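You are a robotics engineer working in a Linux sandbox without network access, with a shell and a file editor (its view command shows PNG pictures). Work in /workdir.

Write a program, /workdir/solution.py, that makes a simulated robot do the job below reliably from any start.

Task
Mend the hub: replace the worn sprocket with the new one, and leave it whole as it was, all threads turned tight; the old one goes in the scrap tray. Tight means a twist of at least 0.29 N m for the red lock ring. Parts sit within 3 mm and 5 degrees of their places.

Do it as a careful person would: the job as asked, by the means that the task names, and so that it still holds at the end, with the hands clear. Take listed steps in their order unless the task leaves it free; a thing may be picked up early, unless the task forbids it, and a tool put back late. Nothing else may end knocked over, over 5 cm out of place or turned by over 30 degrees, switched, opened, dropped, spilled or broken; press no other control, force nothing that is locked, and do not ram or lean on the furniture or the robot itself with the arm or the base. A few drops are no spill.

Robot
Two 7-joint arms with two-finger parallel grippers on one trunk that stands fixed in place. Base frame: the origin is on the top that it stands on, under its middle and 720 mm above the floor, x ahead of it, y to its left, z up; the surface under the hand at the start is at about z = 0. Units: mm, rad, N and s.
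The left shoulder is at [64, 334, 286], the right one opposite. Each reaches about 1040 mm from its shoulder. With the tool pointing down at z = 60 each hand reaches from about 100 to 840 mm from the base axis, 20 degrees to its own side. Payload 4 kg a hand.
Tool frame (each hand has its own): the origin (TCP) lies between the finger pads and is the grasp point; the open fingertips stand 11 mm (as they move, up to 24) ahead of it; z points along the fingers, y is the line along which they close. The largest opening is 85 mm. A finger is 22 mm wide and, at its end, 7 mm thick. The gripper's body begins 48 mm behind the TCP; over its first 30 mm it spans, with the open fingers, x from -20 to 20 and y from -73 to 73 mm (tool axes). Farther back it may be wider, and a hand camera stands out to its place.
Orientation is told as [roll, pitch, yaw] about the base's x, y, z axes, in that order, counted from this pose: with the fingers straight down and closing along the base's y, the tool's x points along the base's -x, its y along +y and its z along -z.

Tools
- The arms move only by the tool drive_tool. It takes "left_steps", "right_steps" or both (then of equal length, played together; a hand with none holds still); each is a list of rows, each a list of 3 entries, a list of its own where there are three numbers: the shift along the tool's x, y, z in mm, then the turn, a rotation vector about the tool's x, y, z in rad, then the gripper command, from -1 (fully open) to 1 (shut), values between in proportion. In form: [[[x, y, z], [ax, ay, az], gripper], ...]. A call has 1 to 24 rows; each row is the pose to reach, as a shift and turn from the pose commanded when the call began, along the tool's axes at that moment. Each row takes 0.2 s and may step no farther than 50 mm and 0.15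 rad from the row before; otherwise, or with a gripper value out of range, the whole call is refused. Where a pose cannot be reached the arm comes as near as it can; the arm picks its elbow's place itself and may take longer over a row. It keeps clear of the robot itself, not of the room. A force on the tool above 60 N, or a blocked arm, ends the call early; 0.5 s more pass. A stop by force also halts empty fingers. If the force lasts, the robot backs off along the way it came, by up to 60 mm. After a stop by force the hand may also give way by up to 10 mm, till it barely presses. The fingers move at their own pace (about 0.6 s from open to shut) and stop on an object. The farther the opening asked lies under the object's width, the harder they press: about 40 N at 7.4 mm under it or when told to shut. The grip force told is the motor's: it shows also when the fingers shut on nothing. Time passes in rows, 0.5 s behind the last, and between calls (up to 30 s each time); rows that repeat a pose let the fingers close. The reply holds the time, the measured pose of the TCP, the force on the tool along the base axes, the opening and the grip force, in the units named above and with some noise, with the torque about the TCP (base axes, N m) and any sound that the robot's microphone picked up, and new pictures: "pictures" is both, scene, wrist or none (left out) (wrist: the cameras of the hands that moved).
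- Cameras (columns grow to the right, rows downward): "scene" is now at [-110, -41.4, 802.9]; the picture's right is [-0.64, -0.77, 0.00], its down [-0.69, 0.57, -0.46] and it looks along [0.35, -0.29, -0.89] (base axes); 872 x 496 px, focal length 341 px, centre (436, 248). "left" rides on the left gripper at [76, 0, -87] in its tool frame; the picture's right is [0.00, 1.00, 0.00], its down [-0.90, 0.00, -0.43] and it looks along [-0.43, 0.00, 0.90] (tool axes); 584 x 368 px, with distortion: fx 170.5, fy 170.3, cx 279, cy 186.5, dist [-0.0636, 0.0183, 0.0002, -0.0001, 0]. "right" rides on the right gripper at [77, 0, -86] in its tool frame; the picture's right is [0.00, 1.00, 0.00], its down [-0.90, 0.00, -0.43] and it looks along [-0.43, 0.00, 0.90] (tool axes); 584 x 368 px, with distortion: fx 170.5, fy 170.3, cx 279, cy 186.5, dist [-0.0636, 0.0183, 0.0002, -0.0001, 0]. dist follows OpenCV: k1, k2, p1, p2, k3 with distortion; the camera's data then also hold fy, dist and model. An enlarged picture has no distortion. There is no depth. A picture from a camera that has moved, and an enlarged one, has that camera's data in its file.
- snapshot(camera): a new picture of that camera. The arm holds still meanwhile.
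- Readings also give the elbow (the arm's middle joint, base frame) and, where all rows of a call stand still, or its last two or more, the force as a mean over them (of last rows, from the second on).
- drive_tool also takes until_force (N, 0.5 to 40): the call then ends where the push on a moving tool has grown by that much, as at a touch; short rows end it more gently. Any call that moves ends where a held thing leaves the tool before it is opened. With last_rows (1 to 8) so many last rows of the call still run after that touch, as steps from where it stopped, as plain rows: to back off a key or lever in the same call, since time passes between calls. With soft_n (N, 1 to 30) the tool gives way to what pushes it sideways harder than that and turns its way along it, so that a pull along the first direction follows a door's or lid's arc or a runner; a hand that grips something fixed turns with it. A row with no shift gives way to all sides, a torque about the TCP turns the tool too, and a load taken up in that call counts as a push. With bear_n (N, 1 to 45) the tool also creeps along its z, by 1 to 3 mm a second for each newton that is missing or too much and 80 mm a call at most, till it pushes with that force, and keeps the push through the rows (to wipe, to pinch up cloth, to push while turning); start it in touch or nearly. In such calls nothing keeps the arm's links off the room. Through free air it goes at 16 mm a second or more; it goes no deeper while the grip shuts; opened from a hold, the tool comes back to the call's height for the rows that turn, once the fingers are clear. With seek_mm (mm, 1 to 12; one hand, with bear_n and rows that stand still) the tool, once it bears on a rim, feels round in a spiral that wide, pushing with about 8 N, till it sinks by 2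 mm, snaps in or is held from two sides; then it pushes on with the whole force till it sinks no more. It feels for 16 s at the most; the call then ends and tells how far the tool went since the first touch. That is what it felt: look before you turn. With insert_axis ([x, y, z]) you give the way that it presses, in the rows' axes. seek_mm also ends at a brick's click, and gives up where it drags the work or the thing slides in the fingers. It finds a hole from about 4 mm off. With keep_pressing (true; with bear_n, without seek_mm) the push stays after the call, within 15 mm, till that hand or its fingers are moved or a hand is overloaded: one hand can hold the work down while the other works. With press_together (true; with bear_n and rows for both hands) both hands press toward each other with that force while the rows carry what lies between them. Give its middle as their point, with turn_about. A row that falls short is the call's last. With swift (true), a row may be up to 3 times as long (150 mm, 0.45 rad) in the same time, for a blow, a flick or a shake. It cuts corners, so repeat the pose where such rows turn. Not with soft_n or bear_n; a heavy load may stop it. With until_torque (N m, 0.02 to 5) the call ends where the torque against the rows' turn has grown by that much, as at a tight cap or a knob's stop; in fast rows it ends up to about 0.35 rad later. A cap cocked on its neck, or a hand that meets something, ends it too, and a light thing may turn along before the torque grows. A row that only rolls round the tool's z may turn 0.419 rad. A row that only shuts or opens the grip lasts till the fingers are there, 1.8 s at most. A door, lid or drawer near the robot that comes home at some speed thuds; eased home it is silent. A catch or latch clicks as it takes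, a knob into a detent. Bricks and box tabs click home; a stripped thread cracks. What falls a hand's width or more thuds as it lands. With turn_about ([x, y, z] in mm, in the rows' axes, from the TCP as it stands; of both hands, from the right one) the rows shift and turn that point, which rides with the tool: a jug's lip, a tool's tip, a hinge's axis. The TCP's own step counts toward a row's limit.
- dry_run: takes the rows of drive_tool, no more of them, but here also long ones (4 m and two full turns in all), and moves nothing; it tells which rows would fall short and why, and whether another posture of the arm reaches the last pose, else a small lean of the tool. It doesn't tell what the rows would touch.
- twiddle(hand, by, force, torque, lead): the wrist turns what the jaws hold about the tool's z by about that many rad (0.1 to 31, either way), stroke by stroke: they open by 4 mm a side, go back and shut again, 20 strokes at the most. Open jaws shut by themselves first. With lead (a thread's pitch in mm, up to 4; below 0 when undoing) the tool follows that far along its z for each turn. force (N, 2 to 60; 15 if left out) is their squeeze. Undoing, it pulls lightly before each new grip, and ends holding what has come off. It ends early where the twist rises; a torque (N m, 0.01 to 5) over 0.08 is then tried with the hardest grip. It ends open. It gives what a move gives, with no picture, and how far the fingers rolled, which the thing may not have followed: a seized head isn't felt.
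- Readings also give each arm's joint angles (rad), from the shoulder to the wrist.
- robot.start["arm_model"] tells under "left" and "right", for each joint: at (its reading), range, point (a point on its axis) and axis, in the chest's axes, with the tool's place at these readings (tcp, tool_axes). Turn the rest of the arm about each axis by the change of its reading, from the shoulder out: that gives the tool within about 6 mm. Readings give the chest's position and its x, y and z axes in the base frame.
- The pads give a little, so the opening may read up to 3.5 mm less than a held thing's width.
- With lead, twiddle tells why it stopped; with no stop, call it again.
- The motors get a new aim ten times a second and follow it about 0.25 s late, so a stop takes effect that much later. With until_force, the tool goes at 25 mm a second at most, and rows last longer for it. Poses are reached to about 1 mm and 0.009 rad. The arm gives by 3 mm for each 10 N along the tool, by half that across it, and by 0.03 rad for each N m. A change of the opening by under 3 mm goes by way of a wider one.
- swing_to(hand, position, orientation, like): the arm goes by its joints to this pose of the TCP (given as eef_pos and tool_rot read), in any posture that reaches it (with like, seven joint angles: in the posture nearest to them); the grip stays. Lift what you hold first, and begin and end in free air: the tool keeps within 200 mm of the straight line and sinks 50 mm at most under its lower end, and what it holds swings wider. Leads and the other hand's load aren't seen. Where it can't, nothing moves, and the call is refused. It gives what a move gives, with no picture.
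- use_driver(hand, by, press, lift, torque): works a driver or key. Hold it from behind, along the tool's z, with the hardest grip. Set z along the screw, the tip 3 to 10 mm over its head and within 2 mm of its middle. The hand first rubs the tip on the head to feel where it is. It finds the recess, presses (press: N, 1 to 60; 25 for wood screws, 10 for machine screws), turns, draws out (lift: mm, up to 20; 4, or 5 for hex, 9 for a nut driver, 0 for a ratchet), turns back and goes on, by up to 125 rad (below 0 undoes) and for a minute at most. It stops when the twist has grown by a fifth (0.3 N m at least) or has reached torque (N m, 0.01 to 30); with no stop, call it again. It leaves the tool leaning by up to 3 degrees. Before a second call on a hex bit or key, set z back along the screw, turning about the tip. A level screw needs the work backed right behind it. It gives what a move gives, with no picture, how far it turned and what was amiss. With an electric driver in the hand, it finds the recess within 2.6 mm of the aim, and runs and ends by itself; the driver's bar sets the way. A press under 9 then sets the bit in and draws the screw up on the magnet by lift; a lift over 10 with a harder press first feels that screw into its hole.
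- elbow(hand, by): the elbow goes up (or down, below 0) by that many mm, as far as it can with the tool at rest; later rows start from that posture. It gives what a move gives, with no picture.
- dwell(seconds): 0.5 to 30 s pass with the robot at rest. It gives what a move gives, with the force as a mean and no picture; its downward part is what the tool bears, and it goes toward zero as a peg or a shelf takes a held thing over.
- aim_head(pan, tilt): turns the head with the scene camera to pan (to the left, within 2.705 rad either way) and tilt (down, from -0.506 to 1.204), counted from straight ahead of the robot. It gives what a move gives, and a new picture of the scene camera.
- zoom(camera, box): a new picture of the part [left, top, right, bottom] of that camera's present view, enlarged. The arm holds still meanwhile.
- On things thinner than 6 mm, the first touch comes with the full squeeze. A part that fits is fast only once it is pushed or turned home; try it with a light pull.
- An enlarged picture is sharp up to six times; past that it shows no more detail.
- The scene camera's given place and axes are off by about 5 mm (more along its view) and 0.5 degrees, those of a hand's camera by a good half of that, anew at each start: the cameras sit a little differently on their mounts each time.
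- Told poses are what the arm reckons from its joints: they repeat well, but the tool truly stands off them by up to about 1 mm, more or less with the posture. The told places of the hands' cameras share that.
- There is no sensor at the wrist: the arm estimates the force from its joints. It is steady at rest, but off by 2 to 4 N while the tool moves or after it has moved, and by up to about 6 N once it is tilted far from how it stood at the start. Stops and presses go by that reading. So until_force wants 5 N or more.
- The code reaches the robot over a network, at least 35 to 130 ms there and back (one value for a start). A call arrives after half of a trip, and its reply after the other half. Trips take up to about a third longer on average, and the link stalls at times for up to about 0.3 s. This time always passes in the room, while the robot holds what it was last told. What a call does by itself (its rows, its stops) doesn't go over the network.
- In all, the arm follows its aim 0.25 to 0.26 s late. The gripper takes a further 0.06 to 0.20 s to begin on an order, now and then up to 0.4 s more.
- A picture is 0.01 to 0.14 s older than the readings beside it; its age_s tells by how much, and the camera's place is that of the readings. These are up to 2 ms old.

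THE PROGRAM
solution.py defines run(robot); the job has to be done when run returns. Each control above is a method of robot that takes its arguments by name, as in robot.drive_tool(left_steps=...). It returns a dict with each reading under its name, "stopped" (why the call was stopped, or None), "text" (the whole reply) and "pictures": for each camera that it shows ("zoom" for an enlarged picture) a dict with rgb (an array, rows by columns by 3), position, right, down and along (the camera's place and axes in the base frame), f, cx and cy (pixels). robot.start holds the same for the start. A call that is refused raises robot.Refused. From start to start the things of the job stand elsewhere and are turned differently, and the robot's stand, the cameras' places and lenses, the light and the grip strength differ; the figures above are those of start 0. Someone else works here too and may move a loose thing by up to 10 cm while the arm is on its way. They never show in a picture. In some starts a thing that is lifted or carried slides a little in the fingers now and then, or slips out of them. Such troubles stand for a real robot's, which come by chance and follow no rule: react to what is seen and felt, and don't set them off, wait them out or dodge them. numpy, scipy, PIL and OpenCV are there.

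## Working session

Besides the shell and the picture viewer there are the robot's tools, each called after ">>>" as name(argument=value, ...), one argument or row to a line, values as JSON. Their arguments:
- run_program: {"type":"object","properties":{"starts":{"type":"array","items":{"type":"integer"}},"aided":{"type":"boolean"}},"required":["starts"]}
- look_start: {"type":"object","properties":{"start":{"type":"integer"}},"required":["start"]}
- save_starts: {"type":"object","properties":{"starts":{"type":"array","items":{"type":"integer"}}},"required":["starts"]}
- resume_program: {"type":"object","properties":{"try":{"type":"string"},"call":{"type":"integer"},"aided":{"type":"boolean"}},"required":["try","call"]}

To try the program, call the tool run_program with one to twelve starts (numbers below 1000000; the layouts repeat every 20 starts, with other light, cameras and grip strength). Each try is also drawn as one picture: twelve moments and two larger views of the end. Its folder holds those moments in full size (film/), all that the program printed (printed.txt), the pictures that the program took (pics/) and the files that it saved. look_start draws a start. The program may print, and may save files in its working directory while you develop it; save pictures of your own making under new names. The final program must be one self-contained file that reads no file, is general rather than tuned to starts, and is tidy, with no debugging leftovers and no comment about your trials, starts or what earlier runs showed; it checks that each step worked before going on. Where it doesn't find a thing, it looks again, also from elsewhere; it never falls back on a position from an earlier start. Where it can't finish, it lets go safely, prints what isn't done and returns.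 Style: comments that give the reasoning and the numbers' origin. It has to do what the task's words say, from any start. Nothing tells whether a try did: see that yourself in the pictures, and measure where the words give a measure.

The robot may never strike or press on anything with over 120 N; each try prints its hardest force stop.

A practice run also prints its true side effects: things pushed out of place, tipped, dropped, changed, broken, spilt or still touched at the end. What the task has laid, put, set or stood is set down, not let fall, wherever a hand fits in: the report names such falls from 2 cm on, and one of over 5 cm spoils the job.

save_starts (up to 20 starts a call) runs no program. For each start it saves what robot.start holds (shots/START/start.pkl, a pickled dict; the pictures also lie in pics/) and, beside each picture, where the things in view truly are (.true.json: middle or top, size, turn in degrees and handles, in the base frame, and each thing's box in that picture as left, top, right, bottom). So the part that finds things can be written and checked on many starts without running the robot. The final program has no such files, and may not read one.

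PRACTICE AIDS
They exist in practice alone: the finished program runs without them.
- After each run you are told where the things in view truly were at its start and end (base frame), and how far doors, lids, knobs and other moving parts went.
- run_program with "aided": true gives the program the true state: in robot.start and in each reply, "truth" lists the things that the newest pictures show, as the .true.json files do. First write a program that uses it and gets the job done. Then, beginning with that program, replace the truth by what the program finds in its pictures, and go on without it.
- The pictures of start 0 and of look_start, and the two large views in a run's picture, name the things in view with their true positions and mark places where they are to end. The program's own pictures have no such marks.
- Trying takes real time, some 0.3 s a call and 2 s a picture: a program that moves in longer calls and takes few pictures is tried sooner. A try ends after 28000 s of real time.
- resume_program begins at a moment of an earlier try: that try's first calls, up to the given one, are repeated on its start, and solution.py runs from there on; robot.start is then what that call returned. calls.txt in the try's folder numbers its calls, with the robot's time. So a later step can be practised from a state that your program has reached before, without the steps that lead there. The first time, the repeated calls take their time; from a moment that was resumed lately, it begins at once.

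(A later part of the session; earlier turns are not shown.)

```bash
cd /workdir/dev/src; cat p3.py p4.py
```

```text
# -------------------------------------------------------------------------------------------- arms and room

# The arm of robot.start["arm_model"] in closed form: its joints turn about z and y by turns.
HANDS = ("left", "right")
SHOULDER = {"left": np.array([60.0, 330.0, 286.0]), "right": np.array([60.0, -330.0, 286.0])}
SIGNS = {"left": np.array([-1, 1, 1, 1, 1, 1, 1]), "right": np.array([1, 1, -1, 1, -1, 1, -1])}
UPPER_ARM, FOREARM, WRIST_TO_TCP = 420.8, 314.3, 309.5
LIMITS = np.array([3.05, 2.2, 3.05, 2.53, 3.05, 2.04, 3.05])

# Balls (x, y, z, radius) that cover the hand from the knuckles back, with its two cameras, in the tool frame.
HAND_BALLS = np.array([[0, 50, -55, 23], [0, -50, -55, 23], [0, 0, -85, 38], [0, 0, -125, 42], [0, 0, -170, 47],
                       [0, 0, -215, 47], [0, 0, -260, 50], [76, 0, -95, 25], [50, 25, -155, 30],
                       [50, -25, -155, 30]], float)
# Balls that cover the mast of the head, with its foot, and the column under each shoulder.
MAST_BALLS = np.vstack([np.linspace([0, 0, 90, 38], [-130, 0, 730, 38], 14), [0, 0, 40, 72], [45, 0, 85, 40]])
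COLUMN_BALLS = {hand: np.linspace([x, y, 30, 55], [x, y, z, 55], 5) for hand, (x, y, z) in SHOULDER.items()}


def hinges(first, *angles):
    """The product of turns about z and y by turns, the first about axis number first."""
    axes = np.eye(3)
    for n, angle in enumerate(angles):
        vectors = np.multiply.outer(angle, np.eye(3)[first if n % 2 == 0 else 3 - first])
        axes = axes @ turn(vectors.reshape(-1, 3)).reshape(np.shape(angle) + (3, 3))
    return axes


def forward(hand, joints):
    """Elbow, wrist, TCP and tool axes for joint angles (..., 7)."""
    a = np.moveaxis(joints * SIGNS[hand], -1, 0)
    upper = hinges(2, a[0], a[1])
    fore = upper @ hinges(2, a[2], a[3])
    tool = fore @ hinges(2, a[4], a[5], a[6] + math.pi)
    elbow = SHOULDER[hand] + UPPER_ARM * upper[..., 2]
    wrist = elbow + FOREARM * fore[..., 2]
    return elbow, wrist, wrist + WRIST_TO_TCP * tool[..., 2], tool


def backward(hand, tools, swivel, flip):
    """Joint angles along ways of tool poses (..., n, 4, 4), with the third joint at swivel.

    flip is the sign of the sixth joint. The angles run on without jumps, so they may leave their range.
    """
    x, y, z = np.moveaxis(tools[..., :3, 3] - WRIST_TO_TCP * tools[..., :3, 2] - SHOULDER[hand], -1, 0)
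    a3 = np.full_like(x, swivel * SIGNS[hand][2])
    a4 = np.arccos(np.clip((x * x + y * y + z * z - UPPER_ARM ** 2 - FOREARM ** 2) / (2 * UPPER_ARM * FOREARM), -1, 1))
    aside = FOREARM * np.sin(a4) * np.sin(a3)
    out = np.sqrt(np.maximum(x * x + y * y - aside ** 2, 0))
    a1 = np.arctan2(y, x) - np.arctan2(aside, out)
    a2 = np.arctan2(out, z) - np.arctan2(FOREARM * np.sin(a4) * np.cos(a3), UPPER_ARM + FOREARM * np.cos(a4))
    a4 = np.where(out > 0, a4, math.pi)     # nearer to the shoulder's axis than this swivel can reach
    m = np.swapaxes(hinges(2, a1, a2, a3, a4), -1, -2) @ tools[..., :3, :3] @ turn(math.pi * UP)
    a5 = np.arctan2(flip * m[..., 1, 2], flip * m[..., 0, 2])
    a6 = flip * np.arccos(np.clip(m[..., 2, 2], -1, 1))
    a7 = np.arctan2(flip * m[..., 2, 1], -flip * m[..., 2, 0])
    return np.unwrap(wrap(np.stack([a1, a2, a3, a4, a5, a6, a7], -1) * SIGNS[hand]), axis=-2)


def joint_room(joints):
    """How far ways (..., n, 7) keep from the joints' ends, a stretched elbow and a straight wrist."""
    ends = (LIMITS - np.abs(joints)).min(-1)
    return np.minimum(ends, np.minimum(joints[..., 3] - 0.3, np.abs(joints[..., 5]) - 0.1)).min(-1)


def lifted(hand, joints, height):
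    """The posture after the TCP has risen straight up to a height, or as far toward it as the joints allow."""
    tool = pose(*forward(hand, joints)[2:])
    if tool[2, 3] >= height:
        return joints
    tools = np.array([raised(tool, by) for by in np.linspace(0, height - tool[2, 3], 12)])
    postures = backward(hand, tools, joints[2], math.copysign(1, joints[5]))
    spare = joint_room(postures[:, None])
    return postures[spare >= min(spare[0], 0)][-1]


def arm_balls(hand, joints):
    """Balls (..., 20, 4) that cover hand, forearm and upper arm."""
    elbow, wrist, tcp, axes = (value[..., None, :] if value.shape == np.shape(joints)[:-1] + (3,) else value
                               for value in forward(hand, joints))
    shares = np.linspace(0, 0.8, 5)[:, None]
    middles = np.concatenate([tcp + HAND_BALLS[:, :3] @ np.swapaxes(axes, -1, -2), wrist + shares * (elbow - wrist),
                              elbow + shares * (SHOULDER[hand] - elbow)], -2)
    radii = np.broadcast_to(np.r_[HAND_BALLS[:, 3], [52.0] * 10], middles.shape[:-1])
    return np.concatenate([middles, radii[..., None]], -1)


def gap(balls, others):
    """The least gap between each of balls (..., 4) and any of others (n, 4)."""
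    middles = balls[..., :3]
    squares = (middles ** 2).sum(-1)[..., None] + (others[:, :3] ** 2).sum(-1) - 2 * middles @ others[:, :3].T
    return (np.sqrt(np.maximum(squares, 0)) - others[:, 3]).min(-1) - balls[..., 3]


def blobs(mask, least):
    """The connected patches of a mask that have at least so many cells, thin lines and specks left out."""
    labels, count = ndimage.label(ndimage.binary_opening(mask, np.ones((3, 3))))
    return [labels == n for n in range(1, count + 1) if (labels == n).sum() >= least]


def hull(masks, shape):
    """The convex hull of the given patches together."""
    filled = np.zeros(shape, np.uint8)
    if masks:
        cv2.fillConvexPoly(filled, cv2.convexHull(np.argwhere(np.any(masks, 0))[:, ::-1].astype(np.int32)), 1)
    return filled > 0


class Room:
    """A map from one picture of the head: where the bench is bare, and where something tall or a wall stands.

    known are balls around the robot and the parts; what they hide is neither bare nor an obstacle.
    """
    STEP, HALF, MIDDLE = 10.0, 900.0, np.array([300.0, 0.0, 0.0])
    TALL = 270.0    # all else on the bench counts as high as the leaflet

    def __init__(self, view, hub, known):
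        self.cells = grid(self.HALF, self.STEP) + self.MIDDLE
        spots = view.project(self.cells)
        logs = np.log(cv2.GaussianBlur(view.rgb, (0, 0), 1.2) + 8)
        layers = np.dstack([logs[..., 0] - logs[..., 2], logs[..., 1], np.hypot(*np.gradient(logs.mean(-1)))])
        warmth, light, rough = np.moveaxis(view.sample(layers, spots), -1, 0)
        rays = self.cells - view.pose[:3, 3]
        rays /= np.linalg.norm(rays, axis=-1, keepdims=True)
        sights = known[:, :3] - view.pose[:3, 3]
        hidden = ((sights ** 2).sum(1) - (rays @ sights.T) ** 2 < (known[:, 3] + 18) ** 2).any(-1)
        plain = view.inside(spots) & (rough < 0.03)
        near = np.linalg.norm(self.cells[..., :2] - hub[:2, 3], axis=-1) < 350
        # The bench is the coolest plain surface near the hub; floor, paper and arms are 0.13 or more warmer.
        sample = plain & near & ~hidden
        if sample.sum() < 100:
            raise Trouble("the head does not see the bench")
        tint = np.percentile(warmth[sample], 30)
        like = plain & (np.abs(warmth - tint) < 0.07)
        like &= light > np.median(light[sample & like]) - 0.5
        patches = [patch for patch in blobs(like, 40) if (patch & near).any()]
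        bare, bench = np.any([np.zeros_like(like), *patches], 0), hull(patches, like.shape)
        tall = np.zeros_like(bare)
        for patch in blobs(bench & view.inside(spots) & ~like & ~hidden, 100):
            tall |= hull([patch], like.shape)
        wall = hull(blobs(~bench & view.inside(spots) & ~hidden & (warmth > tint + 0.5), 400), like.shape)
        self.ranges = {name: ndimage.distance_transform_edt(~mask) * self.STEP if mask.any() else
                       np.full(mask.shape, self.HALF) for name, mask in
                       (("bare", ~bare), ("tall", tall), ("wall", wall))}

    def range(self, name, points):
        """The level distance from points to the nearest cell that is not bare, or is tall, or is wall."""
        index = np.rint((points[..., :2] - self.cells[0, 0, :2]) / self.STEP)
        index = np.clip(index, 0, len(self.cells) - 1).astype(int)
        return self.ranges[name][index[..., 0], index[..., 1]]

    def gap(self, balls):
        above = np.maximum(balls[..., 2] - self.TALL, 0)
        return np.minimum(np.hypot(self.range("tall", balls), above), self.range("wall", balls)) - balls[..., 3]


# ---------------------------------------------------------------------------------------------- planning

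# Heights of the parts' tops where they belong: the stack on the hub, the new sprocket on its rest, the tray.
ON_HUB = {WORN: 62.0, NEW: 62.0, GUARD: 71.0, RING: 87.0}
AXLE_TOP, AXLE_SHOULDER = 83.0, 81.0
ON_REST, TRAY_FLOOR = 23.0, 4.0
PITCH, THREAD = 1.5, 6.0    # of the ring's thread: its lead in one turn, and its length
STROKE = 4.4                # of the wrist's 6.1 rad of roll; the rest is room to spare
LEAN = math.radians(30)     # enough for a finger's corner to enter a hole; more is often out of reach
DEPTH = 5.2                 # of that corner under a plate's top: through the sheet and a little more
RING_HOLD = 9.0             # of the TCP over the ring's top: the fingertips stay 5 mm short of what it lies on
# A part that is this much too high has not gone home: the axle's shoulder holds the ring up by 4 mm, the pins
# hold the guard up by 8 and a sprocket by 12. The height of a sprocket in the hand reads up to 3 mm high.
SLACK = {RING: 3.0, GUARD: 4.5, WORN: 8.0, NEW: 8.0}
FLAT = 0.087                # the 5 degrees that a part may be off; its tilt is measured to about 2
TOUCH = 8.0                 # N; the force reading is off by up to 4 N on the move
PROVEN_TWIST = 0.5          # N m: the 0.29 that is asked, and twice what a mean of three readings is off by
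FIRM_TWIST = 0.65           # N m: sought for good measure; about what the pads can bear at a weak grip
DOWN = np.diag([-1.0, 1.0, -1.0])


def finger_reach(opening):
    """How far the fingertips stand ahead of the TCP: they swing on 57.5 mm links, 11 mm ahead when open."""
    return math.sqrt(57.5 ** 2 - (opening / 2 - 5.5) ** 2) - 33.0


def grip_width(part):
    """The opening that is read when the fingers hold the part."""
    return 55.0 if part is RING else part.hole_circle * math.sqrt(3) - 2 * part.hole


def free_width(part):
    """The opening at which the fingers pass the part by 5 mm a side, and still stand free in a plate's holes."""
    return grip_width(part) + 11.0


def grips(part):
    """The tool poses, in the part's frame, in which it can be gripped.

    The ring is taken from above by its rim.
    A plate is wider than the gripper opens. The hand leans, puts the lower corner of each
    finger into one of two big holes that lie 120 degrees apart, and squeezes the web between
    them. That line passes close to the plate's middle, and the camera looks straight down on the bore.
    """
    if part is RING:
        return [level((0, 0), 0, n * SIXTH / 2) @ pose(RING_HOLD * UP, DOWN) for n in range(12)]
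    axes = turn([0, -LEAN, 0]) @ turn(math.pi * UP) @ DOWN
    # The finger's section with the plate's top reaches farther ahead of the corner than behind it.
    corner = np.array([-part.hole_circle / 2 - 0.8 * DEPTH / math.tan(2 * LEAN), 0, -DEPTH])
    grip = pose(corner + axes @ [11.0, 0, -finger_reach(grip_width(part))], axes)
    return [level((0, 0), 0, n * SIXTH) @ grip for n in range(6)]


def hover(at):
    """The pose from which the hand comes down to this one: high enough to see a part and all around it."""
    return raised(at, max(160 - at[2, 3], 40))


def rolled(tool, angles):
    return np.array([tool @ nudge([0, 0, 0, 0, 0, angle]) for angle in angles])


def beside(points, posts):
    """The level distance from points (..., 2 or more) to each of some upright cylinders (x, y, radius, top)."""
    return np.linalg.norm(points[..., None, :2] - posts[:, :2], axis=-1) - posts[:, 2]


class Planner:
    """Knows where things are, and rates ways of the hands by their room to the joints' ends and to obstacles."""
    SWIVELS = (0.0, 0.5, -0.5, 1.0, -1.0)

    def __init__(self):
        self.room = None
        self.hub = None         # the guard's pose as it was found on the hub
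        self.at = {}            # the last seen pose of each part and of the tray
        self.joints = {}        # the posture of each arm while it waits
        self.failed = []        # (hand, tool pose) of what did not work
        self.bumps = []         # (x, y, radius, top) of what was felt where the bench seemed bare
        self.turner = None      # the hand that does best at turning the ring
        self.kept = None        # the place on the bench that is kept for the guard

    def on_hub(self, part):
        return apart(self.at[part], self.hub) < 8 and tilt_of(self.at[part]) < 0.25

    def posts(self, but=()):
        """Upright cylinders (x, y, radius, top) around the things on the bench."""
        plates = any(self.on_hub(part) for part in (WORN, NEW, GUARD) if part not in but)
        posts = [[*self.hub[:2, 3], 82.0 if plates else 45.0, AXLE_TOP], [*self.hub[:2, 3], 100.0, 22.0]]
        posts += [[*at[:2, 3], part.radius, at[2, 3] + part.radius * math.sin(tilt_of(at))]
                  for part, at in self.at.items() if part not in but]
        return np.array(posts + self.bumps)

    def gaps(self, hand, joints):
        """An arm's least gaps along ways of joint angles (..., n, 7): to the things around, and to the robot."""
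        other = HANDS[hand == "left"]
        balls, posts = arm_balls(hand, joints), self.posts()
        aside, above = np.maximum(beside(balls, posts), 0), np.maximum(balls[..., 2:3] - posts[:, 3], 0)
        over = np.hypot(aside, above).min(-1) - balls[..., 3]
        # The robot refuses ways that come near the resting arm or its fingers, so that arm counts 20 mm thicker.
        resting = np.vstack([arm_balls(other, self.joints[other]), [*forward(other, self.joints[other])[2], 50]])
        body = gap(balls, np.vstack([MAST_BALLS, COLUMN_BALLS[other], resting + [0, 0, 0, 20]]))
        # The parts' places are known to a few mm, so a third of the room will do there.
        return (np.minimum(self.room.gap(balls), over * 3).min((-1, -2)),
                np.minimum(body.min((-1, -2)), gap(balls[..., :13, :], COLUMN_BALLS[hand]).min((-1, -2))))

    def rate(self, hand, tools, swivel, flip):
        """The cost of ways of tool poses (..., n, 4, 4): 0 with room to spare, infinite where they don't go."""
        joints = backward(hand, tools, swivel, flip)
        spare, (things, robot) = joint_room(joints), self.gaps(hand, joints)
        cost = (1 - np.minimum(spare / 0.4, 1)) ** 2 + 2 * (1 - np.minimum(np.minimum(things, robot) / 60, 1)) ** 2
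        for failed_hand, tool in self.failed:
            if failed_hand == hand:
                same = (np.abs(tools - tool)[..., :3, :] < [0.25, 0.25, 0.25, 40]).all((-1, -2))
                cost = cost + 0.6 * same.any(-1)
        # The balls are wider than the robot, and the arm keeps clear of it by itself, so they may overlap a little.
        return np.where((spare > 0.02) & (things > 5) & (robot > -20), cost, np.inf)

    def route(self, hand, start, goal, tried):
        """The kind of the best route for the empty hand from over one posture to over another, and its postures.

        It crosses by the joints, as low as leaves room to spare, and is as unlike the tried kinds as may be.
        Detours lead through the arm's rest or ahead of its shoulder. A hand under the mast cannot rise first.
        """
        found, detours = [], ([], [self.joints[hand]], [np.array([0, 0, 0, 1.4, 0, math.pi - 1.4, start[6]])])
        for kind in itertools.product(range(3), (True, False), (160.0, 260.0, 360.0, 460.0)):
            detour, rise, height = kind
            stations = [lifted(hand, start, height * rise), *detours[detour], lifted(hand, goal, height)]
            across = np.vstack([np.linspace(a, b, 24) for a, b in zip(stations, stations[1:])])
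            fingers = np.insert(forward(hand, across)[2], 3, 50.0, axis=-1)
            things, robot = self.gaps(hand, across)
            things = min(things, self.room.gap(fingers).min(), 3 * (fingers[:, 2].min() - (120 if rise else 100)))
            if things > 0 and kind not in tried:
                likeness = sum(mine == its for other in tried for mine, its in zip(kind, other))
                cost = height / 200 + 5 * detour + 40 * (not rise) + 30 * likeness - min(things, robot + 20, 50)
                found.append((cost, kind, stations))
        if not found or len(tried) == 8:
            raise Trouble(f"the {hand} hand has no clear way")
        return min(found)[1:]

    def options(self, tools, handicaps):
        """All (cost, hand, number of the way, swivel, flip) for ways of tool poses, the cheapest first."""
        found = [(cost + 0.15 * abs(swivel) + 0.3 * (flip < 0) + handicap, hand, n, swivel, flip)
                 for hand, handicap in handicaps.items() for swivel in self.SWIVELS for flip in (1, -1)
                 for n, cost in enumerate(self.rate(hand, tools, swivel, flip)) if cost < np.inf]
        return sorted(found)

    def risk(self, part, spot):
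        """The mean cost of fetching a part back that has slipped, or been pushed, 90 mm off a spot."""
        tools = np.array([level(spot + 90 * out, part.height) @ grips(part) for out in around(8)])
        ways = np.stack([tools, raised(tools, 140)], -3)
        hands = [self.turner] if part is RING else HANDS
        costs = np.min([self.rate(hand, ways, swivel, 1) for hand in hands for swivel in self.SWIVELS[:3]], (0, 2))
        return 2 * np.minimum(costs, 2).mean()

    def spots(self, part):
        """Places to put a part by, on bare bench and away from the other things, with a cost each."""
        cells, posts = self.room.cells[::2, ::2].reshape(-1, 3), self.posts(but=[part])
        if part is RING and self.kept is not None and self.on_hub(GUARD):
            posts = np.vstack([posts, [*self.kept[:2, 3], GUARD.radius + 15, 0]])
        free = np.minimum(beside(cells, posts).min(1), self.room.range("bare", cells)) - max(part.radius, 42.0)
        costs = np.linalg.norm(cells[:, :2] - self.hub[:2, 3], axis=1) / 400 + (1 - np.minimum(free / 50, 1))
        found = []
        for n in np.argsort(costs):
            if free[n] > 12 and all(math.dist(cells[n], cell) > 50 for cell, _ in found):
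                found.append((cells[n], costs[n] + self.risk(part, cells[n])))
                if len(found) == 48:
                    break
        if not found:
            raise Trouble(f"there is no bare bench for the {part.name}")
        if part is GUARD and self.kept is None:     # it has the first choice, but should leave the ring a good place
            others = self.spots(RING)
            return [(cell, cost + min(its + 5 * (math.dist(cell, other) < 175) for other, its in others))
                    for cell, cost in found]
        return found

    def goals(self, part, place):
        """The poses in which a part may be put on the "hub", in the "tray" or on the "bench", and their costs."""
        if place == "hub":
            count = 12 if part is RING else 6
            top = ON_HUB[part] + THREAD * (part is RING)
            # Any sixth of a turn fits the pins; the guard goes back as it was if the arm allows it.
            return (np.array([level(self.hub[:2, 3], top, yaw_of(self.hub) + n * 2 * math.pi / count)
                              for n in range(count)]), 1.5 * (np.arange(count) > 0) * (part is GUARD))
        if place == "tray":
            spots, costs = [self.at[TRAY][:3, 3]], [0.0]
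        else:
            # A part that is put by has to go on to its place later, so the way there counts too.
            spots, costs = zip(*self.spots(part))
            home = level((self.at[TRAY] if part is WORN else self.hub)[:2, 3], 0)
            costs = np.minimum(self.carries(part, home, np.array([pose(spot) for spot in spots]))[1], 3) + costs
        top = part.height + TRAY_FLOOR * (place == "tray")
        return np.array([level(spot, top, n * SIXTH / 3) for spot in spots for n in range(18)]), np.repeat(costs, 18)

    def carries(self, part, start, goals):
        """Ways of a part from start to each goal and up again (goals, 15, 4, 4), and their costs.

        They run straight and level, and as low as the things on the way allow, so that a slip is a short fall.
        The last pose stands for the hand's way off, and back when it fetches the part again.
        """
        shares, posts = np.linspace(0, 1, 12), self.posts(but=[part])
        moves = goals[:, :2, 3] - start[:2, 3]
        turns = wrap(np.arctan2(goals[:, 1, 0], goals[:, 0, 0]) - yaw_of(start))
        xy = start[:2, 3] + shares[:, None] * moves[:, None]
        near = beside(xy, posts) < part.radius + 25
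        need = np.maximum((near * posts[:, 3]).max(-1), TRAY.height) + 15 + part.height
        spans = np.abs(shares - shares[:, None]) * np.linalg.norm(moves, axis=1)[:, None, None]
        ways = np.tile(np.eye(4), xy.shape[:2] + (1, 1))
        ways[..., :3, :3] = hinges(2, yaw_of(start) + np.outer(turns, shares))
        ways[..., :2, 3], ways[..., 2, 3] = xy, (need[:, None] - 1.5 * spans).max(-1)
        balls = np.insert(apply(ways, part.radius * around(10)), 3, 0.0, axis=-1)
        clear = np.minimum(self.room.gap(balls), gap(balls, np.vstack([MAST_BALLS, *COLUMN_BALLS.values()])))
        # Where the part lies and where it belongs there is room for it, however tight.
        clear = clear[:, 1:-1].min((1, 2))
        costs = np.where(clear > 5, (1 - np.minimum(clear / 40, 1)) ** 2 + 0.15 * np.abs(turns), np.inf)
        ends = np.array([[goal, hover(goal)] for goal in goals])
        return np.concatenate([np.tile(start, (len(goals), 1, 1, 1)), ways, ends], 1), costs

    def plan_take(self, part, place, handicaps):
        """The hand, grip, swivel and flip with which a part is best taken to a place, and its goal there; or None."""
        start, holds = self.at[part], grips(part)
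        goals, goal_costs = self.goals(part, place)
        ways, way_costs = self.carries(part, start, goals)
        tools = np.array([[start @ grip, hover(start @ grip)] for grip in holds])
        least, best = np.inf, None
        for cost, hand, n, swivel, flip in self.options(tools, handicaps)[:24 if place == "bench" else None]:
            if cost + goal_costs.min() < least:
                totals = cost + self.rate(hand, ways @ holds[n], swivel, flip) + goal_costs + way_costs
                if totals.min() < least:
                    least, best = totals.min(), (hand, holds[n], swivel, flip, goals[totals.argmin()])
        return best
```

```bash
cd /workdir/dev/src; cat p5.py
```

```text
# ------------------------------------------------------------------------------------- moving and looking

class Body(Planner):
    """Moves the hands and finds the parts."""

    def __init__(self, robot):
        super().__init__()
        self.robot, self.state = robot, dict(robot.start)
        self.hand = None                            # the one hand that is away from its rest
        self.opening = dict.fromkeys(HANDS, 85.0)   # as last asked
        self.aim = None                             # the working hand's pose as last asked; rows count from it
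        self.lenses = {camera: View(picture) for camera, picture in robot.start["pictures"].items()}
        self.riding = {hand: inverse(self.tool(hand)) @ self.lenses[hand].told for hand in HANDS}
        self.mounts = {}                            # of the cameras that have been calibrated

    def call(self, control, **arguments):
        try:
            reply = getattr(self.robot, control)(**arguments)
        except self.robot.Refused as refusal:
            log('REFUSED', control, refusal)  #DBG
            raise Trouble(f"{control} was refused: {refusal}") from None
        self.state.update(reply)
        trace(self, control, arguments, reply)  #DBG
        return reply

    def tool(self, hand=None):
        hand = hand or self.hand
        return pose(self.state[hand + "_eef_pos"],
                    Rotation.from_euler("xyz", self.state[hand + "_tool_rot"]).as_matrix() @ DOWN)

    def angles(self, hand=None):
        return np.array(self.state[(hand or self.hand) + "_joint angles"])

    def rows(self, moves, hand=None):
        """The argument of drive_tool for moves of six numbers each."""
        hand = hand or self.hand
        grip = 1 - 2 * self.opening[hand] / 85
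        return {hand + "_steps": [[list(map(float, move[:3])), list(map(float, move[3:])), grip] for move in moves]}

    def play(self, moves, **options):
        """Plays up to 24 moves; tells whether they were ended by the force asked."""
        stop = self.call("drive_tool", **self.rows(moves), **options)["stopped"]
        self.aim = self.aim @ nudge(moves[-1])
        miss = np.abs(six(inverse(self.tool()) @ self.aim))
        short = np.any(miss > [8, 8, 8, 0.06, 0.06, 0.06])
        if stop or short:
            self.aim = self.tool()
            if not (stop and options and "asked" in stop):
                raise Trouble(stop or "the arm falls short of a pose")
        return bool(stop)

    def drive(self, *tools, step=30.0, **options):
        """Moves the tool in straight lines through poses, by step mm a row; tells whether it touched."""
        way = [self.aim]
        for tool in tools:
            move = six(inverse(way[-1]) @ tool)
            # The turn keeps pace with the shift as for a point 350 mm from the TCP.
            count = math.ceil(max(np.linalg.norm(move[:3]), 350 * np.linalg.norm(move[3:]), 1e-3) / step)
            way += [way[-1] @ nudge(move * (n + 1) / count) for n in range(count)]
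        return any(self.play([six(inverse(self.aim) @ tool) for tool in way[first:first + 24]], **options)
                   for first in range(1, len(way), 24))

    def roll(self, angle, step=0.4, pitch=0.0):
        """Turns the tool about its z, by step a row, following a thread of that pitch."""
        count = math.ceil(abs(angle) / step)
        self.play(np.outer(np.arange(1, count + 1) * angle / count, [0, 0, pitch / (2 * math.pi), 0, 0, 1]))

    def set_fingers(self, opening):
        """Opens or shuts the hand and gives the width that it reads then."""
        self.opening[self.hand] = opening
        self.play(np.zeros((2, 6)))
        return self.state[self.hand + "_gripper_width"]

    def retract(self):
        """Draws both hands up and back to their shoulders, out of the head's view and each other's way."""
        rows = {}
        for hand in HANDS:
            tool = self.tool(hand)
            out = (tool[:3, 3] - SHOULDER[hand]) * [1, 1, 0]
            rest = SHOULDER[hand] * [1, 1, 0] + 260 * out / np.linalg.norm(out) + 480 * UP
            rows.update(self.rows(np.linspace(0, np.r_[apply(inverse(tool), rest), 0, 0, 0], 21)[1:], hand))
        self.call("drive_tool", **rows)
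        self.joints = {hand: self.angles(hand) for hand in HANDS}

    def swing(self, joints):
        position, axes = forward(self.hand, joints)[2:]
        stop = self.call("swing_to", hand=self.hand, position=position.tolist(), like=joints.tolist(),
                         orientation=Rotation.from_matrix(axes @ DOWN).as_euler("xyz").tolist())["stopped"]
        self.aim = self.tool()
        if stop:
            raise Trouble(stop)

    def travel(self, goal):
        """Brings the empty hand to a posture: straight up, across by the joints, and straight down."""
        tried = []
        while True:
            kind, stations = self.route(self.hand, self.angles(), goal, tried)
            log('travel', forward(self.hand, stations[-1])[2], kind, goal)  #DBG
            with contextlib.suppress(Trouble):
                rise = forward(self.hand, stations[0])[2][2] - self.tool()[2, 3]
                if rise > 10:
                    self.drive(raised(self.aim, rise), step=40)
                for a, b in zip(stations, stations[1:]):
                    # In swings of up to 1.5 rad the arm keeps to the way that was checked.
                    for joints in np.linspace(a, b, math.ceil(np.abs(b - a)[:6].max() / 1.5 + 1e-6) + 1)[1:]:
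                        self.swing(joints)
                break
            log('TRAVEL FAILED')  #DBG
            tried.append(kind)
        self.drive(pose(*forward(self.hand, goal)[2:]), step=40)

    def use(self, hand):
        """Makes a hand, or none, the working one; the one that worked before goes to its rest."""
        if self.hand != hand:
            if self.hand:
                self.travel(self.joints[self.hand])
            self.hand, self.aim = hand, hand and self.tool(hand)

    def reach(self, hand, tool, swivel, flip):
        """Brings a hand to hover over a pose."""
        self.use(hand)
        try:
            self.travel(backward(hand, hover(tool)[None], swivel, flip)[0])
        except Trouble:
            self.failed.append((hand, tool))
            raise

    def snapshot(self, camera):
        picture = self.call("snapshot", camera=camera)["pictures"][camera]
        self.lenses[camera] = View(picture, self.mounts.get(camera, np.eye(4)))
        return self.lenses[camera]

    def zoom(self, camera, at, radius):
        """An enlarged picture of the disc of that radius about a pose."""
        lens, mount = copy.copy(self.lenses[camera]), self.mounts.get(camera, np.eye(4))
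        if camera in HANDS:
            lens.pose = self.tool(camera) @ self.riding[camera] @ mount
        spots = lens.project(apply(at, radius * around(12)))
        half = np.clip((np.ptp(spots, axis=0) / lens.size).max(), 1 / 6, 1) * lens.size / 2
        middle = np.clip((spots.min(0) + spots.max(0)) / 2, half, lens.size - half)
        box = np.r_[middle - half, middle + half].tolist()
        return View(self.call("zoom", camera=camera, box=box)["pictures"]["zoom"], mount)

    def in_tray(self, at):
        return TRAY in self.at and np.abs(apply(inverse(self.at[TRAY]), at[:3, 3])[:2]).max() < 90

    def tops(self, part, at):
        """The heights that a part's top can have where it lies flat."""
        if part is TRAY or apart(at, self.hub) > 8:
            return [part.height + TRAY_FLOOR * (part is not TRAY and self.in_tray(at))] + [ON_REST] * (part is NEW)
        return [ON_HUB[part]] + [ON_HUB[RING] + THREAD] * (part is RING)

    def measure(self, camera, part, guess):
        """The pose of a part that lies within 25 mm of a guess, or None if it is not seen there."""
        view, close = self.zoom(camera, guess, part.radius + 20), camera == self.hand
        found = recognise(view, part, [guess, *search(view, part, [guess], 25, 1.25 if close else 2.0)])
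        if found is None:
            return None
        # Its direction is surer than its distance, so a part that lies flat is slid along the line of sight
        # to its known height. From afar the distance is off by up to 20 mm.
        top = min(self.tops(part, found), key=lambda z: abs(z - found[2, 3])) if close else guess[2, 3]
        if tilt_of(found) < FLAT and abs(found[2, 3] - top) < (NEAR if close else 30):
            found = at_height(view, found, top)
        log('measure', camera, part.name, show(found), truth(self, part, found))  #DBG
        return aligned(found, guess, part) if found[2, 3] > part.height - 8 else None

    def sight(self, camera, part, planes, half):
        """Searches a new picture for a part on some planes, within half of their origins; None if in vain."""
        guesses = search(self.snapshot(camera), part, planes, half, 4.0 if part is TRAY else 2.5, count=4)
        return next((at for at in (self.measure(camera, part, guess) for guess in guesses) if at is not None), None)

    def nearby(self, part):
        """Planes about a part's last place, at the heights and slopes at which it can come to lie on the things."""
        xy = self.at[part][:2, 3]
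        if part is TRAY:
            return [level(xy, TRAY.height)]
        slopes = np.vstack([np.zeros(3), 0.3 * around(8), 0.6 * around(12)])
        return [level(xy, z) @ pose(axes=turn(slope)) for z in np.arange(part.height, 110, 19) for slope in slopes]

    def locate(self, part):
        """Measures a part with the working hand's camera, also if it was moved by up to 130 mm; gives how far."""
        old = self.at[part]
        found = self.measure(self.hand, part, old)
        if found is None:
            found = self.sight(self.hand, part, self.nearby(part), 130)
        if found is None:
            raise Lost(part)
        self.at[part] = aligned(found, old, part)
        return np.linalg.norm(apply(self.at[part], part.face) - apply(old, part.face), axis=1).max()

    def scan(self, part, tops):
        """Searches the whole bench for a part: with the head, from the resting hands, with the head turned aside."""
        pan, tilt = self.robot.start["head pan, tilt"]
        looks = [(camera, None) for camera in ("scene", *HANDS)] + [("scene", by) for by in (0, 0.5, -0.5, 1, -1)]
        for camera, aside in looks:
            if aside is not None:
                self.call("aim_head", pan=float(np.clip(pan + aside, -2.7, 2.7)), tilt=min(tilt, 1.2))
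            found = self.sight(camera, part, [level((450, 0), top) for top in tops], 650)
            if found is None and part in self.at:
                found = self.sight(camera, part, self.nearby(part), 130)
            if found is not None:
                self.at[part] = found
                return
        raise Trouble(f"the {part.name} is nowhere to be seen")

    def calibrate(self, hand, part):
        """Finds how a hand's camera sits on its mount, from three views of a plate that lies flat."""
        at = self.at[part]
        aims = [at @ pose(axes=axes) @ nudge([0, 0, -130, 0, 0, n * SIXTH / 2])
                for axes in [DOWN] + [grip[:3, :3] for grip in grips(part)] for n in range(12)]
        options = self.options(np.array([rolled(aim, np.linspace(0, 4, 9)) for aim in aims]), {hand: 0.0})
        if not options:
            raise Trouble(f"the {hand} hand cannot look at the {part.name}")
        _, _, n, swivel, flip = min(options, key=lambda option: option[0] + 0.2 * (option[2] >= 12))
        self.use(hand)
        self.travel(backward(hand, aims[n][None], swivel, flip)[0])
        self.locate(part)
        views = [self.zoom(hand, self.at[part], part.radius + 20)]
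        for _ in range(2):
            self.roll(2.0)
            views.append(self.zoom(hand, self.at[part], part.radius + 20))
        fits = [recognise(view, part, search(view, part, [self.at[part]], 20, 1.25)) for view in views]
        if all(found is not None for found in fits):
            mount, flat = fit_mount(views, part, fits, level(self.at[part][:2, 3], at[2, 3], yaw_of(self.at[part])))
            log('calibrate', hand, six(mount) * [1, 1, 1, 57, 57, 57], show(flat), truth(self, part, flat))  #DBG
            if np.linalg.norm(mount[:3, 3]) < 12:   # four times what a camera is said to be off by
                self.mounts[hand], self.at[part] = mount, flat
                return
        self.failed.append((hand, aims[n]))
        raise Trouble(f"the {hand} camera's views of the {part.name} disagree")
```

```bash
cd /workdir/dev/src; cat p6.py; cat ../keep.py ../build.sh
```

```text
# ----------------------------------------------------------------------------------------------- the job

class Job(Body):
    """The steps of the repair."""

    def __init__(self, robot):
        super().__init__(robot)
        self.load = None    # the part in the working hand
        self.held = None    # its pose in the tool frame
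        self.loose = False  # whether the ring has come off and not been screwed on since
        self.borne = 0.0    # the greatest twist that it has borne since then

    def survey(self):
        """Finds the parts and the free room with the head, and then the hub's exact place with a hand."""
        self.scan(GUARD, [ON_HUB[GUARD]])
        view, self.hub = self.lenses["scene"], self.at[GUARD]
        self.at.update({part: raised(self.hub, ON_HUB[part] - ON_HUB[GUARD]) for part in (WORN, RING)})
        self.scan(NEW, [ON_REST])
        self.scan(TRAY, [TRAY.height])
        things = [[*self.at[part][:2, 3], z, radius]
                  for part, z, radius in ((GUARD, 40, 100), (NEW, 15, 80), (TRAY, 12, 130))]
        self.room = Room(view, self.hub, np.vstack([things, MAST_BALLS, *COLUMN_BALLS.values(),
                                                    *(arm_balls(hand, self.joints[hand]) for hand in HANDS)]))
        self.turner = self.choose(RING, self.stroke_ways(-1))[0]
        self.calibrate(self.turner, GUARD)
        # What the head was off by at the hub, it was off by everywhere.
        shift, self.hub = self.at[GUARD][:3, 3] - self.hub[:3, 3], self.at[GUARD]
        self.mounts["scene"] = inverse(view.told) @ pose(shift) @ view.pose
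        self.room.cells += shift
        self.at.update({part: pose(shift) @ self.at[part] for part in (NEW, TRAY)})
        self.at.update({part: raised(self.hub, ON_HUB[part] - ON_HUB[GUARD]) for part in (WORN, RING)})
        # The guard needs more room than the ring, so it has the first choice of a place.
        plan = self.plan_take(GUARD, "bench", self.handicaps())
        if plan is None:
            raise Trouble("there is no room on the bench for the chain guard")
        self.kept = plan[-1]

    def handicaps(self):
        """A change of hands costs time, more so with a camera to calibrate; but a hand that fails gives way."""
        return {hand: 0.3 * (hand != self.hand) + 0.4 * (hand not in self.mounts)
                + 0.25 * sum(failed == hand for failed, _ in self.failed) for hand in HANDS}

    def prepare(self, hand, part):
        """Calibrates a hand's camera before its first use, on the guard if the hand gets there."""
        if hand not in self.mounts:
            try:
                self.calibrate(hand, GUARD)
            except Trouble:
                self.calibrate(hand, GUARD if part is RING else part)

    def choose(self, part, ways):
        """The hand, number of the way, swivel and flip that do best for one of some ways of tool poses."""
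        options = self.options(ways, self.handicaps())
        if not options:
            raise Trouble(f"no hand gets at the {part.name}")
        return options[0][1:]

    def begin(self, part, ways):
        """Brings an open hand over the start of the best of some ways of tool poses, and gives that way."""
        hand, n, swivel, flip = self.choose(part, ways)
        self.prepare(hand, part)
        self.reach(hand, ways[n, 0], swivel, flip)
        self.set_fingers(free_width(part))
        return ways[n]

    def look_again(self, part):
        """Someone may move a part while the arm is on its way; gives the shift if the plan still does for it."""
        old = self.at[part]
        if self.locate(part) > 30:
            raise Trouble(f"the {part.name} has been moved")
        return pose((self.at[part][:3, 3] - old[:3, 3]) * [1, 1, 0])

    # ---- taking and putting

    def grasp(self, part, tool, opening):
        """Lowers the open fingers from just above a pose to it, and shuts them on the part."""
        corners = apply(tool, np.array([[x, 0, finger_reach(grip_width(part))] for x in (-11, 11)]))
        tool = raised(tool, max(-corners[:, 2].min(), 0))       # a thin part lies flat on the bench
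        self.drive(raised(tool, 14 if part is RING else 7), step=15)
        if self.drive(tool, step=3.5, until_force=TOUCH) and self.tool()[2, 3] > tool[2, 3] + 2:
            raise Trouble(f"the fingers came down on top of the {part.name}")
        self.squeeze(part, opening)

    def squeeze(self, part, opening):
        width = self.set_fingers(opening)
        log('width', part.name, width)  #DBG
        if abs(width - grip_width(part)) > 4:
            raise Trouble(f"the fingers missed the {part.name}")

    def take(self, part, place):
        """Grips a part so that it can be brought to its place."""
        if part is RING and self.on_hub(RING):
            self.unscrew()
        else:
            # Where no grip will do for the whole way, the part is first put by, and taken anew from there.
            plan = self.plan_take(part, place, self.handicaps()) or self.plan_take(part, "bench", self.handicaps())
            if plan is None:
                self.drag(part)
                raise Trouble(f"no hand could grip the {part.name} where it lay")
            hand, grip, swivel, flip, _ = plan
            log('take', part.name, hand, show(self.at[part] @ grip), swivel, flip)  #DBG
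            self.prepare(hand, part)
            self.reach(hand, self.at[part] @ grip, swivel, flip)
            self.set_fingers(free_width(part))
            self.look_again(part)
            self.drive(raised(self.at[part] @ grip, 30))
            self.look_again(part)
            self.grasp(part, self.at[part] @ grip, 0.0)
        self.load, self.held = part, inverse(self.tool()) @ self.at[part]

    def carry(self, *poses, **options):
        """Moves the load through poses; tells whether it touched something."""
        try:
            return self.drive(*(at @ inverse(self.held) for at in poses), **options)
        finally:
            self.at[self.load] = self.tool() @ self.held

    def holding(self):
        return self.state[self.hand + "_gripper_width"] > grip_width(self.load) - 6

    def check_load(self):
        """Measures how the load sits in the fingers, as it may have slid."""
        part, expected = self.load, self.tool() @ self.held
        view = self.zoom(self.hand, expected, part.radius + 10)
        # It can slide across the line between the fingers, and tip about that line.
        tipped = [self.tool() @ nudge([0, 0, 12, 0, angle, 0]) @ pose(-12 * UP) @ self.held
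                  for angle in np.linspace(-0.45, 0.45, 7)]
        found = recognise(view, part, [expected, *search(view, part, tipped, 15, 1.25, count=2)])
        if found is None or not self.holding():
            raise Trouble(f"the {part.name} is not seen in the fingers")
        self.at[part] = aligned(found, expected, part)
        log('load', part.name, show(found), 'slid', six(inverse(expected) @ self.at[part]) * [1, 1, 1, 57, 57, 57], truth(self, part, found))  #DBG
        self.held = inverse(self.tool()) @ self.at[part]

    def choose_way(self, place):
        """The poses of the load on its best way to a place, of those that the arm says it can follow."""
        goals, goal_costs = self.goals(self.load, place)
        ways, way_costs = self.carries(self.load, self.at[self.load], goals)
        tools, joints = ways @ inverse(self.held), self.angles()
        # The arm shifts its elbow as it needs to, but not far: the present swivel and half of it are rated.
        arm_costs = [self.rate(self.hand, tools[:, 2:], share * joints[2], np.sign(joints[5])) for share in (1, 0.5, 0)]
        costs = goal_costs + way_costs + np.min(arm_costs, 0)
        for n in np.argsort(costs)[:8]:
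            if costs[n] < np.inf:
                rows = self.rows([six(inverse(self.aim) @ tool) for tool in tools[n, 1:-1]])
                if self.hand + " hand would fall short" not in self.call("dry_run", **rows):
                    log('way', place, show(ways[n, -2]), costs[n])  #DBG
                    return ways[n, :-1]
        raise Trouble(f"the {self.load.name} cannot be brought to the {place} in this grip")

    def aim_at_hub(self, goal):
        """Corrects a goal on the hub by a look from where the load was seen, so that the camera's errors cancel."""
        mark, at = (GUARD, self.hub) if self.load is RING else (AXLE, level(self.hub[:2, 3], AXLE_SHOULDER))
        found, share = fit(self.zoom(self.hand, at, mark.radius + 12), mark, at, SLIDE)
        log('aim', mark.name, found[:2, 3] - self.hub[:2, 3], 'share %.2f' % share)  #DBG
        return level(found[:2, 3], goal[2, 3], yaw_of(goal)) if share > SEEN and apart(found, at) < 4 else goal

    def put(self, place):
        """Carries the load to a place and lowers it till it touches; lets go only where it then sits right."""
        part = self.load
        # The pins leave a plate 2.6 degrees of play either way, so later tries turn it by about that.
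        for twist in (0.0, 0.0, 0.03, -0.03, 0.0):
            way = self.choose_way(place)
            if self.carry(way[1], step=5, until_force=25):
                raise Trouble(f"the {part.name} does not come free")
            self.check_load()
            self.carry(*way[2:-1], step=22)
            self.check_load()
            goal = way[-1] @ level((0, 0), 0, twist)
            if place == "hub":
                goal = self.aim_at_hub(goal)
            elif place == "tray":
                if self.locate(TRAY) > 15:
                    continue
                goal = level(self.at[TRAY][:2, 3], goal[2, 3], yaw_of(goal))
            clear = AXLE_TOP + 4 if place == "hub" else TRAY.height + 5
            self.carry(level(goal[:2, 3], clear + part.height, yaw_of(goal)), step=15)
            # The arm gives by 3 mm for 10 N, so the aim lies that much deeper than the seat.
            self.carry(raised(goal, -3.0), step=2.5, until_force=TOUCH)
            log('down', show(self.at[part]), 'over goal %.1f' % (self.at[part][2, 3] - goal[2, 3]))  #DBG
            if self.at[part][2, 3] < goal[2, 3] + SLACK[part]:
                self.at[part] = goal
                return self.release()
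            if place == "bench":
                self.bumps.append([*goal[:2, 3], part.radius, TRAY.height])
        raise Trouble(f"the {part.name} does not go down at the {place}")

    def release(self):
        part, self.load = self.load, None
        self.set_fingers(free_width(part))
        self.drive(raised(self.aim, 18), step=6)
        self.drive(raised(self.aim, 45))

    def lies_at(self, part, place):
        """Tells whether a part, as last seen, lies flat at its place on the "hub", in the "tray" or on the "bench"."""
        at = self.at[part]
        if tilt_of(at) > FLAT:
            return False
        if place == "hub":
            low, high = ON_HUB[part] - 4, ON_HUB[part] + (THREAD + 3 if part is RING else 1)
            return self.on_hub(part) and low < at[2, 3] < high
        if place == "tray":
            return self.in_tray(at) and at[2, 3] < part.height + TRAY_FLOOR + SLACK[part]
        # A part that slipped may have come to lie in the tray, on another part or under the hub's rim.
        return not self.in_tray(at) and at[2, 3] < part.height + 5 and apart(at, self.hub) > part.radius + 90

    def move(self, part, place):
        """Brings a part to the "hub", the "tray" or the "bench", and sees that it lies there."""
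        if not self.lies_at(part, place):
            self.take(part, place)
            self.put(place)
            self.locate(part)
            if not self.lies_at(part, place):
                raise Trouble(f"the {part.name} does not lie right at the {place}")

    # ---- the thread

    def stroke_ways(self, sense):
        """The ways of the tool for a stroke on the ring; sense is 1 to tighten, -1 to undo."""
        ring = level(self.hub[:2, 3], self.at[RING][2, 3], yaw_of(self.hub))
        return np.array([rolled(ring @ grip, np.linspace(0, sense * STROKE, 9)) for grip in grips(RING)])

    def strokes(self, sense, count):
        """Before each of so many strokes, sets the open fingers around the ring with the wrist wound back."""
        first = self.begin(RING, self.stroke_ways(sense))[0]
        self.drive(raised(first, 40))
        # The guard is bigger than the ring and so tells the axle's place better, as this hand reckons it.
        self.locate(GUARD)
        if not self.lies_at(GUARD, "hub"):
            raise Trouble("the chain guard does not sit on the hub")
        first[:2, 3] = self.at[GUARD][:2, 3]
        for n in range(count):
            first[2, 3] = self.at[RING][2, 3] + RING_HOLD
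            if n == 0:
                self.drive(raised(first, 16), step=15)
                if self.drive(first, step=4, until_force=TOUCH):
                    raise Trouble("the fingers came down on top of the lock ring")
            else:
                self.set_fingers(free_width(RING))
                self.roll(-self.rolled_since(first, sense))
                self.drive(first)
            yield n

    def rolled_since(self, first, sense):
        """The tool's roll from a pose, which lies between a little under 0 and a stroke in that sense."""
        return sense * (wrap(sense * yaw_of(inverse(first) @ self.aim) - STROKE / 2) + STROKE / 2)

    def follow(self, angle):
        """Books a turn of the ring, which goes down as it is tightened."""
        top = np.clip(self.at[RING][2, 3] - angle * PITCH / (2 * math.pi), ON_HUB[RING], ON_HUB[RING] + THREAD)
        self.at[RING] = level(self.hub[:2, 3], top)

    def unscrew(self):
        """Undoes the ring till a light pull lifts it, and ends holding it."""
        for _ in self.strokes(-1, 12):
            self.squeeze(RING, 0.0)
            self.roll(-STROKE, pitch=PITCH)
            self.follow(-STROKE)
            if self.loose or self.at[RING][2, 3] > ON_HUB[RING] + THREAD - 0.5:
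                low = self.aim
                if not self.drive(raised(low, 7), step=2, until_force=TOUCH + 2):
                    self.at[RING], self.loose = raised(self.at[RING], self.tool()[2, 3] - low[2, 3]), True
                    return
                self.drive(low)
        raise Trouble("the lock ring does not come off")

    def twist(self):
        """Turns on by a small step and reads the torque against that; a reading is off by about 0.1 N m."""
        self.roll(0.025)
        return self.state[self.hand + "_wrist_torque"][2]

    def prove(self):
        """Turns the ring on in small steps with the hardest grip, and notes the greatest twist that it bore.

        What the open fingers read is the reading's offset. The pads slip early on the corners of the ring's
        twelve flats, so the steps go on till they have passed a whole flat (0.52 rad) and some more.
        """
        offset = np.mean([self.twist() for _ in range(4)])
        self.squeeze(RING, 0.0)
        twists = [0.0, 0.0]
        while len(twists) < 34 and self.borne < FIRM_TWIST:
            twists.append(self.twist() - offset)
            self.borne = max(self.borne, np.mean(twists[-3:]))
        log('twists', offset, np.round(twists, 2))  #DBG

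    def tighten(self):
        """Screws the ring home and ends open. Six strokes take it there unless the pads slip."""
        self.borne = 0.0
        for _ in self.strokes(1, 10):
            start, self.loose = self.aim, False
            if self.at[RING][2, 3] < ON_HUB[RING] + 0.1:
                self.prove()
                if self.borne >= PROVEN_TWIST:
                    break
                self.set_fingers(free_width(RING))
            # Asked 4 mm under the ring's width, the pads press lightly, and slip at the seat before they do harm.
            self.squeeze(RING, grip_width(RING) - 4)
            self.roll(STROKE - self.rolled_since(start, 1), 0.3, PITCH)
            self.follow(STROKE)
        self.set_fingers(free_width(RING))

    def turn_over(self):
        """Turns the ring over on the bench in two quarter turns; between them it stands on its edge."""
        self.move(RING, "bench")
        lying, standing, free = RING.height / 2, RING.radius, RING.radius + 20
        # The hand swings about the ring's middle, and leans less to the side of its camera. It holds the ring
        # with the fingers' lower corners, so that they stay off the bench.
        swings = np.array([pose(z * UP, turn([0, math.radians(lean), 0]) @ DOWN) @ pose((aside, 0, -17))
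                           for aside, start, end in ((6, lying, standing), (-6, standing, lying))
                           for z, lean in ((start, 50), (free, 50), (free, 5), (free, -40), (end, -40))])
        way = self.begin(RING, np.array([level(self.at[RING][:2, 3], 0, n * SIXTH / 2) @ swings for n in range(12)]))
        self.drive(way[1])
        for first, *aloft, last in np.split(self.look_again(RING) @ way, 2):
            # The open fingers stay beside the standing ring, so it cannot fall over while the hand swings back.
            self.drive(raised(first, 5), step=20)
            self.drive(first, step=2.5, until_force=TOUCH)
            self.squeeze(RING, 0.0)
            self.drive(*aloft, step=20)
            self.drive(raised(last, -2), step=2.5, until_force=TOUCH)
            self.set_fingers(free_width(RING))
        self.drive(raised(self.aim, 45), step=10)

    def fit_ring(self):
        """Sets the ring on and tightens it; one that does not take, or jams above its seat, comes off again."""
        self.move(RING, "hub")
        # Right side up it rests on its thread. Upside down, as a slip may leave it, it sinks straight to its seat.
        if self.loose and self.at[RING][2, 3] < ON_HUB[RING] + THREAD / 2:
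            self.turn_over()
            raise Trouble("the lock ring was upside down")
        self.tighten()
        self.drive(raised(self.aim, 40))
        self.locate(RING)
        if self.borne < PROVEN_TWIST or self.at[RING][2, 3] > ON_HUB[RING] + THREAD / 2:
            self.move(RING, "bench")
            raise Trouble("the lock ring does not go tight on its seat")

    # ---- when something goes wrong

    def let_go(self):
        """Frees the hand without a fall: what it holds is set down on the bench, or at worst right below."""
        if self.hand is None:
            return
        self.failed.append((self.hand, self.tool()))
        if self.load and self.holding():
            with contextlib.suppress(Trouble):
                self.put("bench")
        if self.load and self.holding():
            with contextlib.suppress(Trouble):
                self.carry(raised(self.at[self.load], -self.at[self.load][2, 3]), step=4, until_force=TOUCH)
        # Fingers that may stand in a plate's holes must not open wider than these.
        self.load = None
        self.set_fingers(max(self.opening[self.hand], free_width(WORN)))
        self.drive(raised(self.aim, max(160 - self.aim[2, 3], 0)), step=10, until_force=25)

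    def drag(self, part):
        """Slides a part that has slipped into a tight place toward bare bench, with the shut fingers in its bore."""
        at = self.at[part]
        if at[2, 3] > ON_HUB[WORN] - 10 or self.in_tray(at):
            raise Trouble(f"no hand gets at the {part.name}")
        start = at[:3, 3] * [1, 1, 0]
        pulls = np.array([80 * (spot - start) / np.linalg.norm(spot - start + 1e-3) for spot, _ in self.spots(part)])
        # The best pull gains the most room, and draws a part that leans on something downhill.
        room = np.minimum(beside(start + pulls, self.posts(but=[part])).min(1), self.room.range("tall", start + pulls))
        pull = pulls[np.argmax(room + 2 * pulls @ at[:3, 2])]
        hook = start + (max(at[2, 3] - part.height - 4, 0) + finger_reach(0.0)) * UP
        way = self.begin(part, np.array([[pose(hook + shift, turn(n * SIXTH / 2 * UP) @ DOWN)
                                          for shift in (0, pull, 130 * UP)] for n in range(12)]))
        first = self.look_again(part) @ way[0]
        self.set_fingers(0.0)
        self.drive(raised(first, part.height + 15))
        self.drive(raised(first, -3.0), step=3, until_force=TOUCH)
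        self.drive(raised(self.tool(), 1.5))
        self.drive(pose(pull) @ self.aim, step=5, until_force=2 * TOUCH)
        self.at[part] = pose((self.tool()[:3, 3] - first[:3, 3]) * [1, 1, 0]) @ self.at[part]
        self.drive(raised(self.aim, 60), step=10)
        log('dragged', part.name, pull)  #DBG

    def find_again(self, part):
        """Looks for a part from where the hand is; else, and after each third failure, with the head."""
        if self.hand in self.mounts and apart(self.tool(), self.at[part]) < 200 and len(self.failed) % 3:
            for rise in (0, 90):
                with contextlib.suppress(Trouble):
                    self.drive(raised(self.aim, rise))
                    return self.locate(part)
        with contextlib.suppress(Trouble):
            self.use(None)
        self.scan(part, {part.height, ON_HUB.get(part, part.height)} | ({ON_REST} if part is NEW else set()))

    def insist(self, step, part, *arguments):
        """Does a step; after a mishap it frees the hand, finds the part anew and tries again."""
        self.failed = []
        for tries_left in reversed(range(12)):
            try:
                return step(*arguments)
            except Trouble as trouble:
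                log('TROUBLE', trouble)  #DBG
                with contextlib.suppress(Trouble):
                    self.let_go()
                if not tries_left:
                    raise
                print(f"Trying again: {trouble}.")
                lost = trouble.part if isinstance(trouble, Lost) else None
                for thing in dict.fromkeys([lost, part]):
                    if thing and self.room:
                        self.find_again(thing)


def run(robot):
    job = Job(robot)
    steps = [("find the parts", job.survey, None)]
    steps += [(f"bring the {part.name} to the {place}", job.move, part, part, place) for part, place in
              ((RING, "bench"), (GUARD, "bench"), (WORN, "tray"), (NEW, "hub"), (GUARD, "hub"))]
    steps += [("screw the lock ring on tight", job.fit_ring, RING)]
    try:
        job.retract()
        while steps:
            log('STEP', steps[0][0])  #DBG
            job.insist(*steps[0][1:])
            steps.pop(0)
        print(f"The hub is mended; its lock ring bore a twist of {job.borne:.2f} N m.")
    except Trouble as trouble:
        print(f"Stopped: {trouble}. Not done: {'; '.join(step[0] for step in steps)}.")
    with contextlib.suppress(Trouble):
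        job.use(None)
    print('time %.0f' % job.state['time'])  #DBG

import pickle
def dump(self, tag):
    d = {k: v for k, v in self.__dict__.items() if k in ('hub', 'joints', 'failed', 'bumps', 'turner', 'kept', 'hand', 'held', 'mounts')}
    d['at'] = {p.name: a for p, a in self.at.items()}; d['room'] = self.room.__dict__; d['state'] = {k: v for k, v in self.state.items() if k != 'pictures'}
    self.dumps = getattr(self, 'dumps', 0) + 1
    pickle.dump(d, open('state_%02d_%s.pkl' % (self.dumps, tag), 'wb'))
_take, _choose_way = Job.take, Job.choose_way
def take(self, part, place):
    dump(self, 'take_%s_%s' % (part.name.split()[-2 + (part in (RING, GUARD))], place)); return _take(self, part, place)
def choose_way(self, place):
    try: return _choose_way(self, place)
    except Trouble:
        dump(self, 'noway_' + place); raise
Job.take, Job.choose_way = take, choose_way
LIMIT = 620
#!/bin/bash
cd /workdir/dev
if [ "$1" = final ]; then cat src/p[1-9].py | grep -v '#DBG' > ../solution.py; else cat src/p[1-9].py dbg.py "$@" > ../solution.py; fi
python3 -m py_compile ../solution.py && wc ../solution.py; rm -rf ../__pycache__
```

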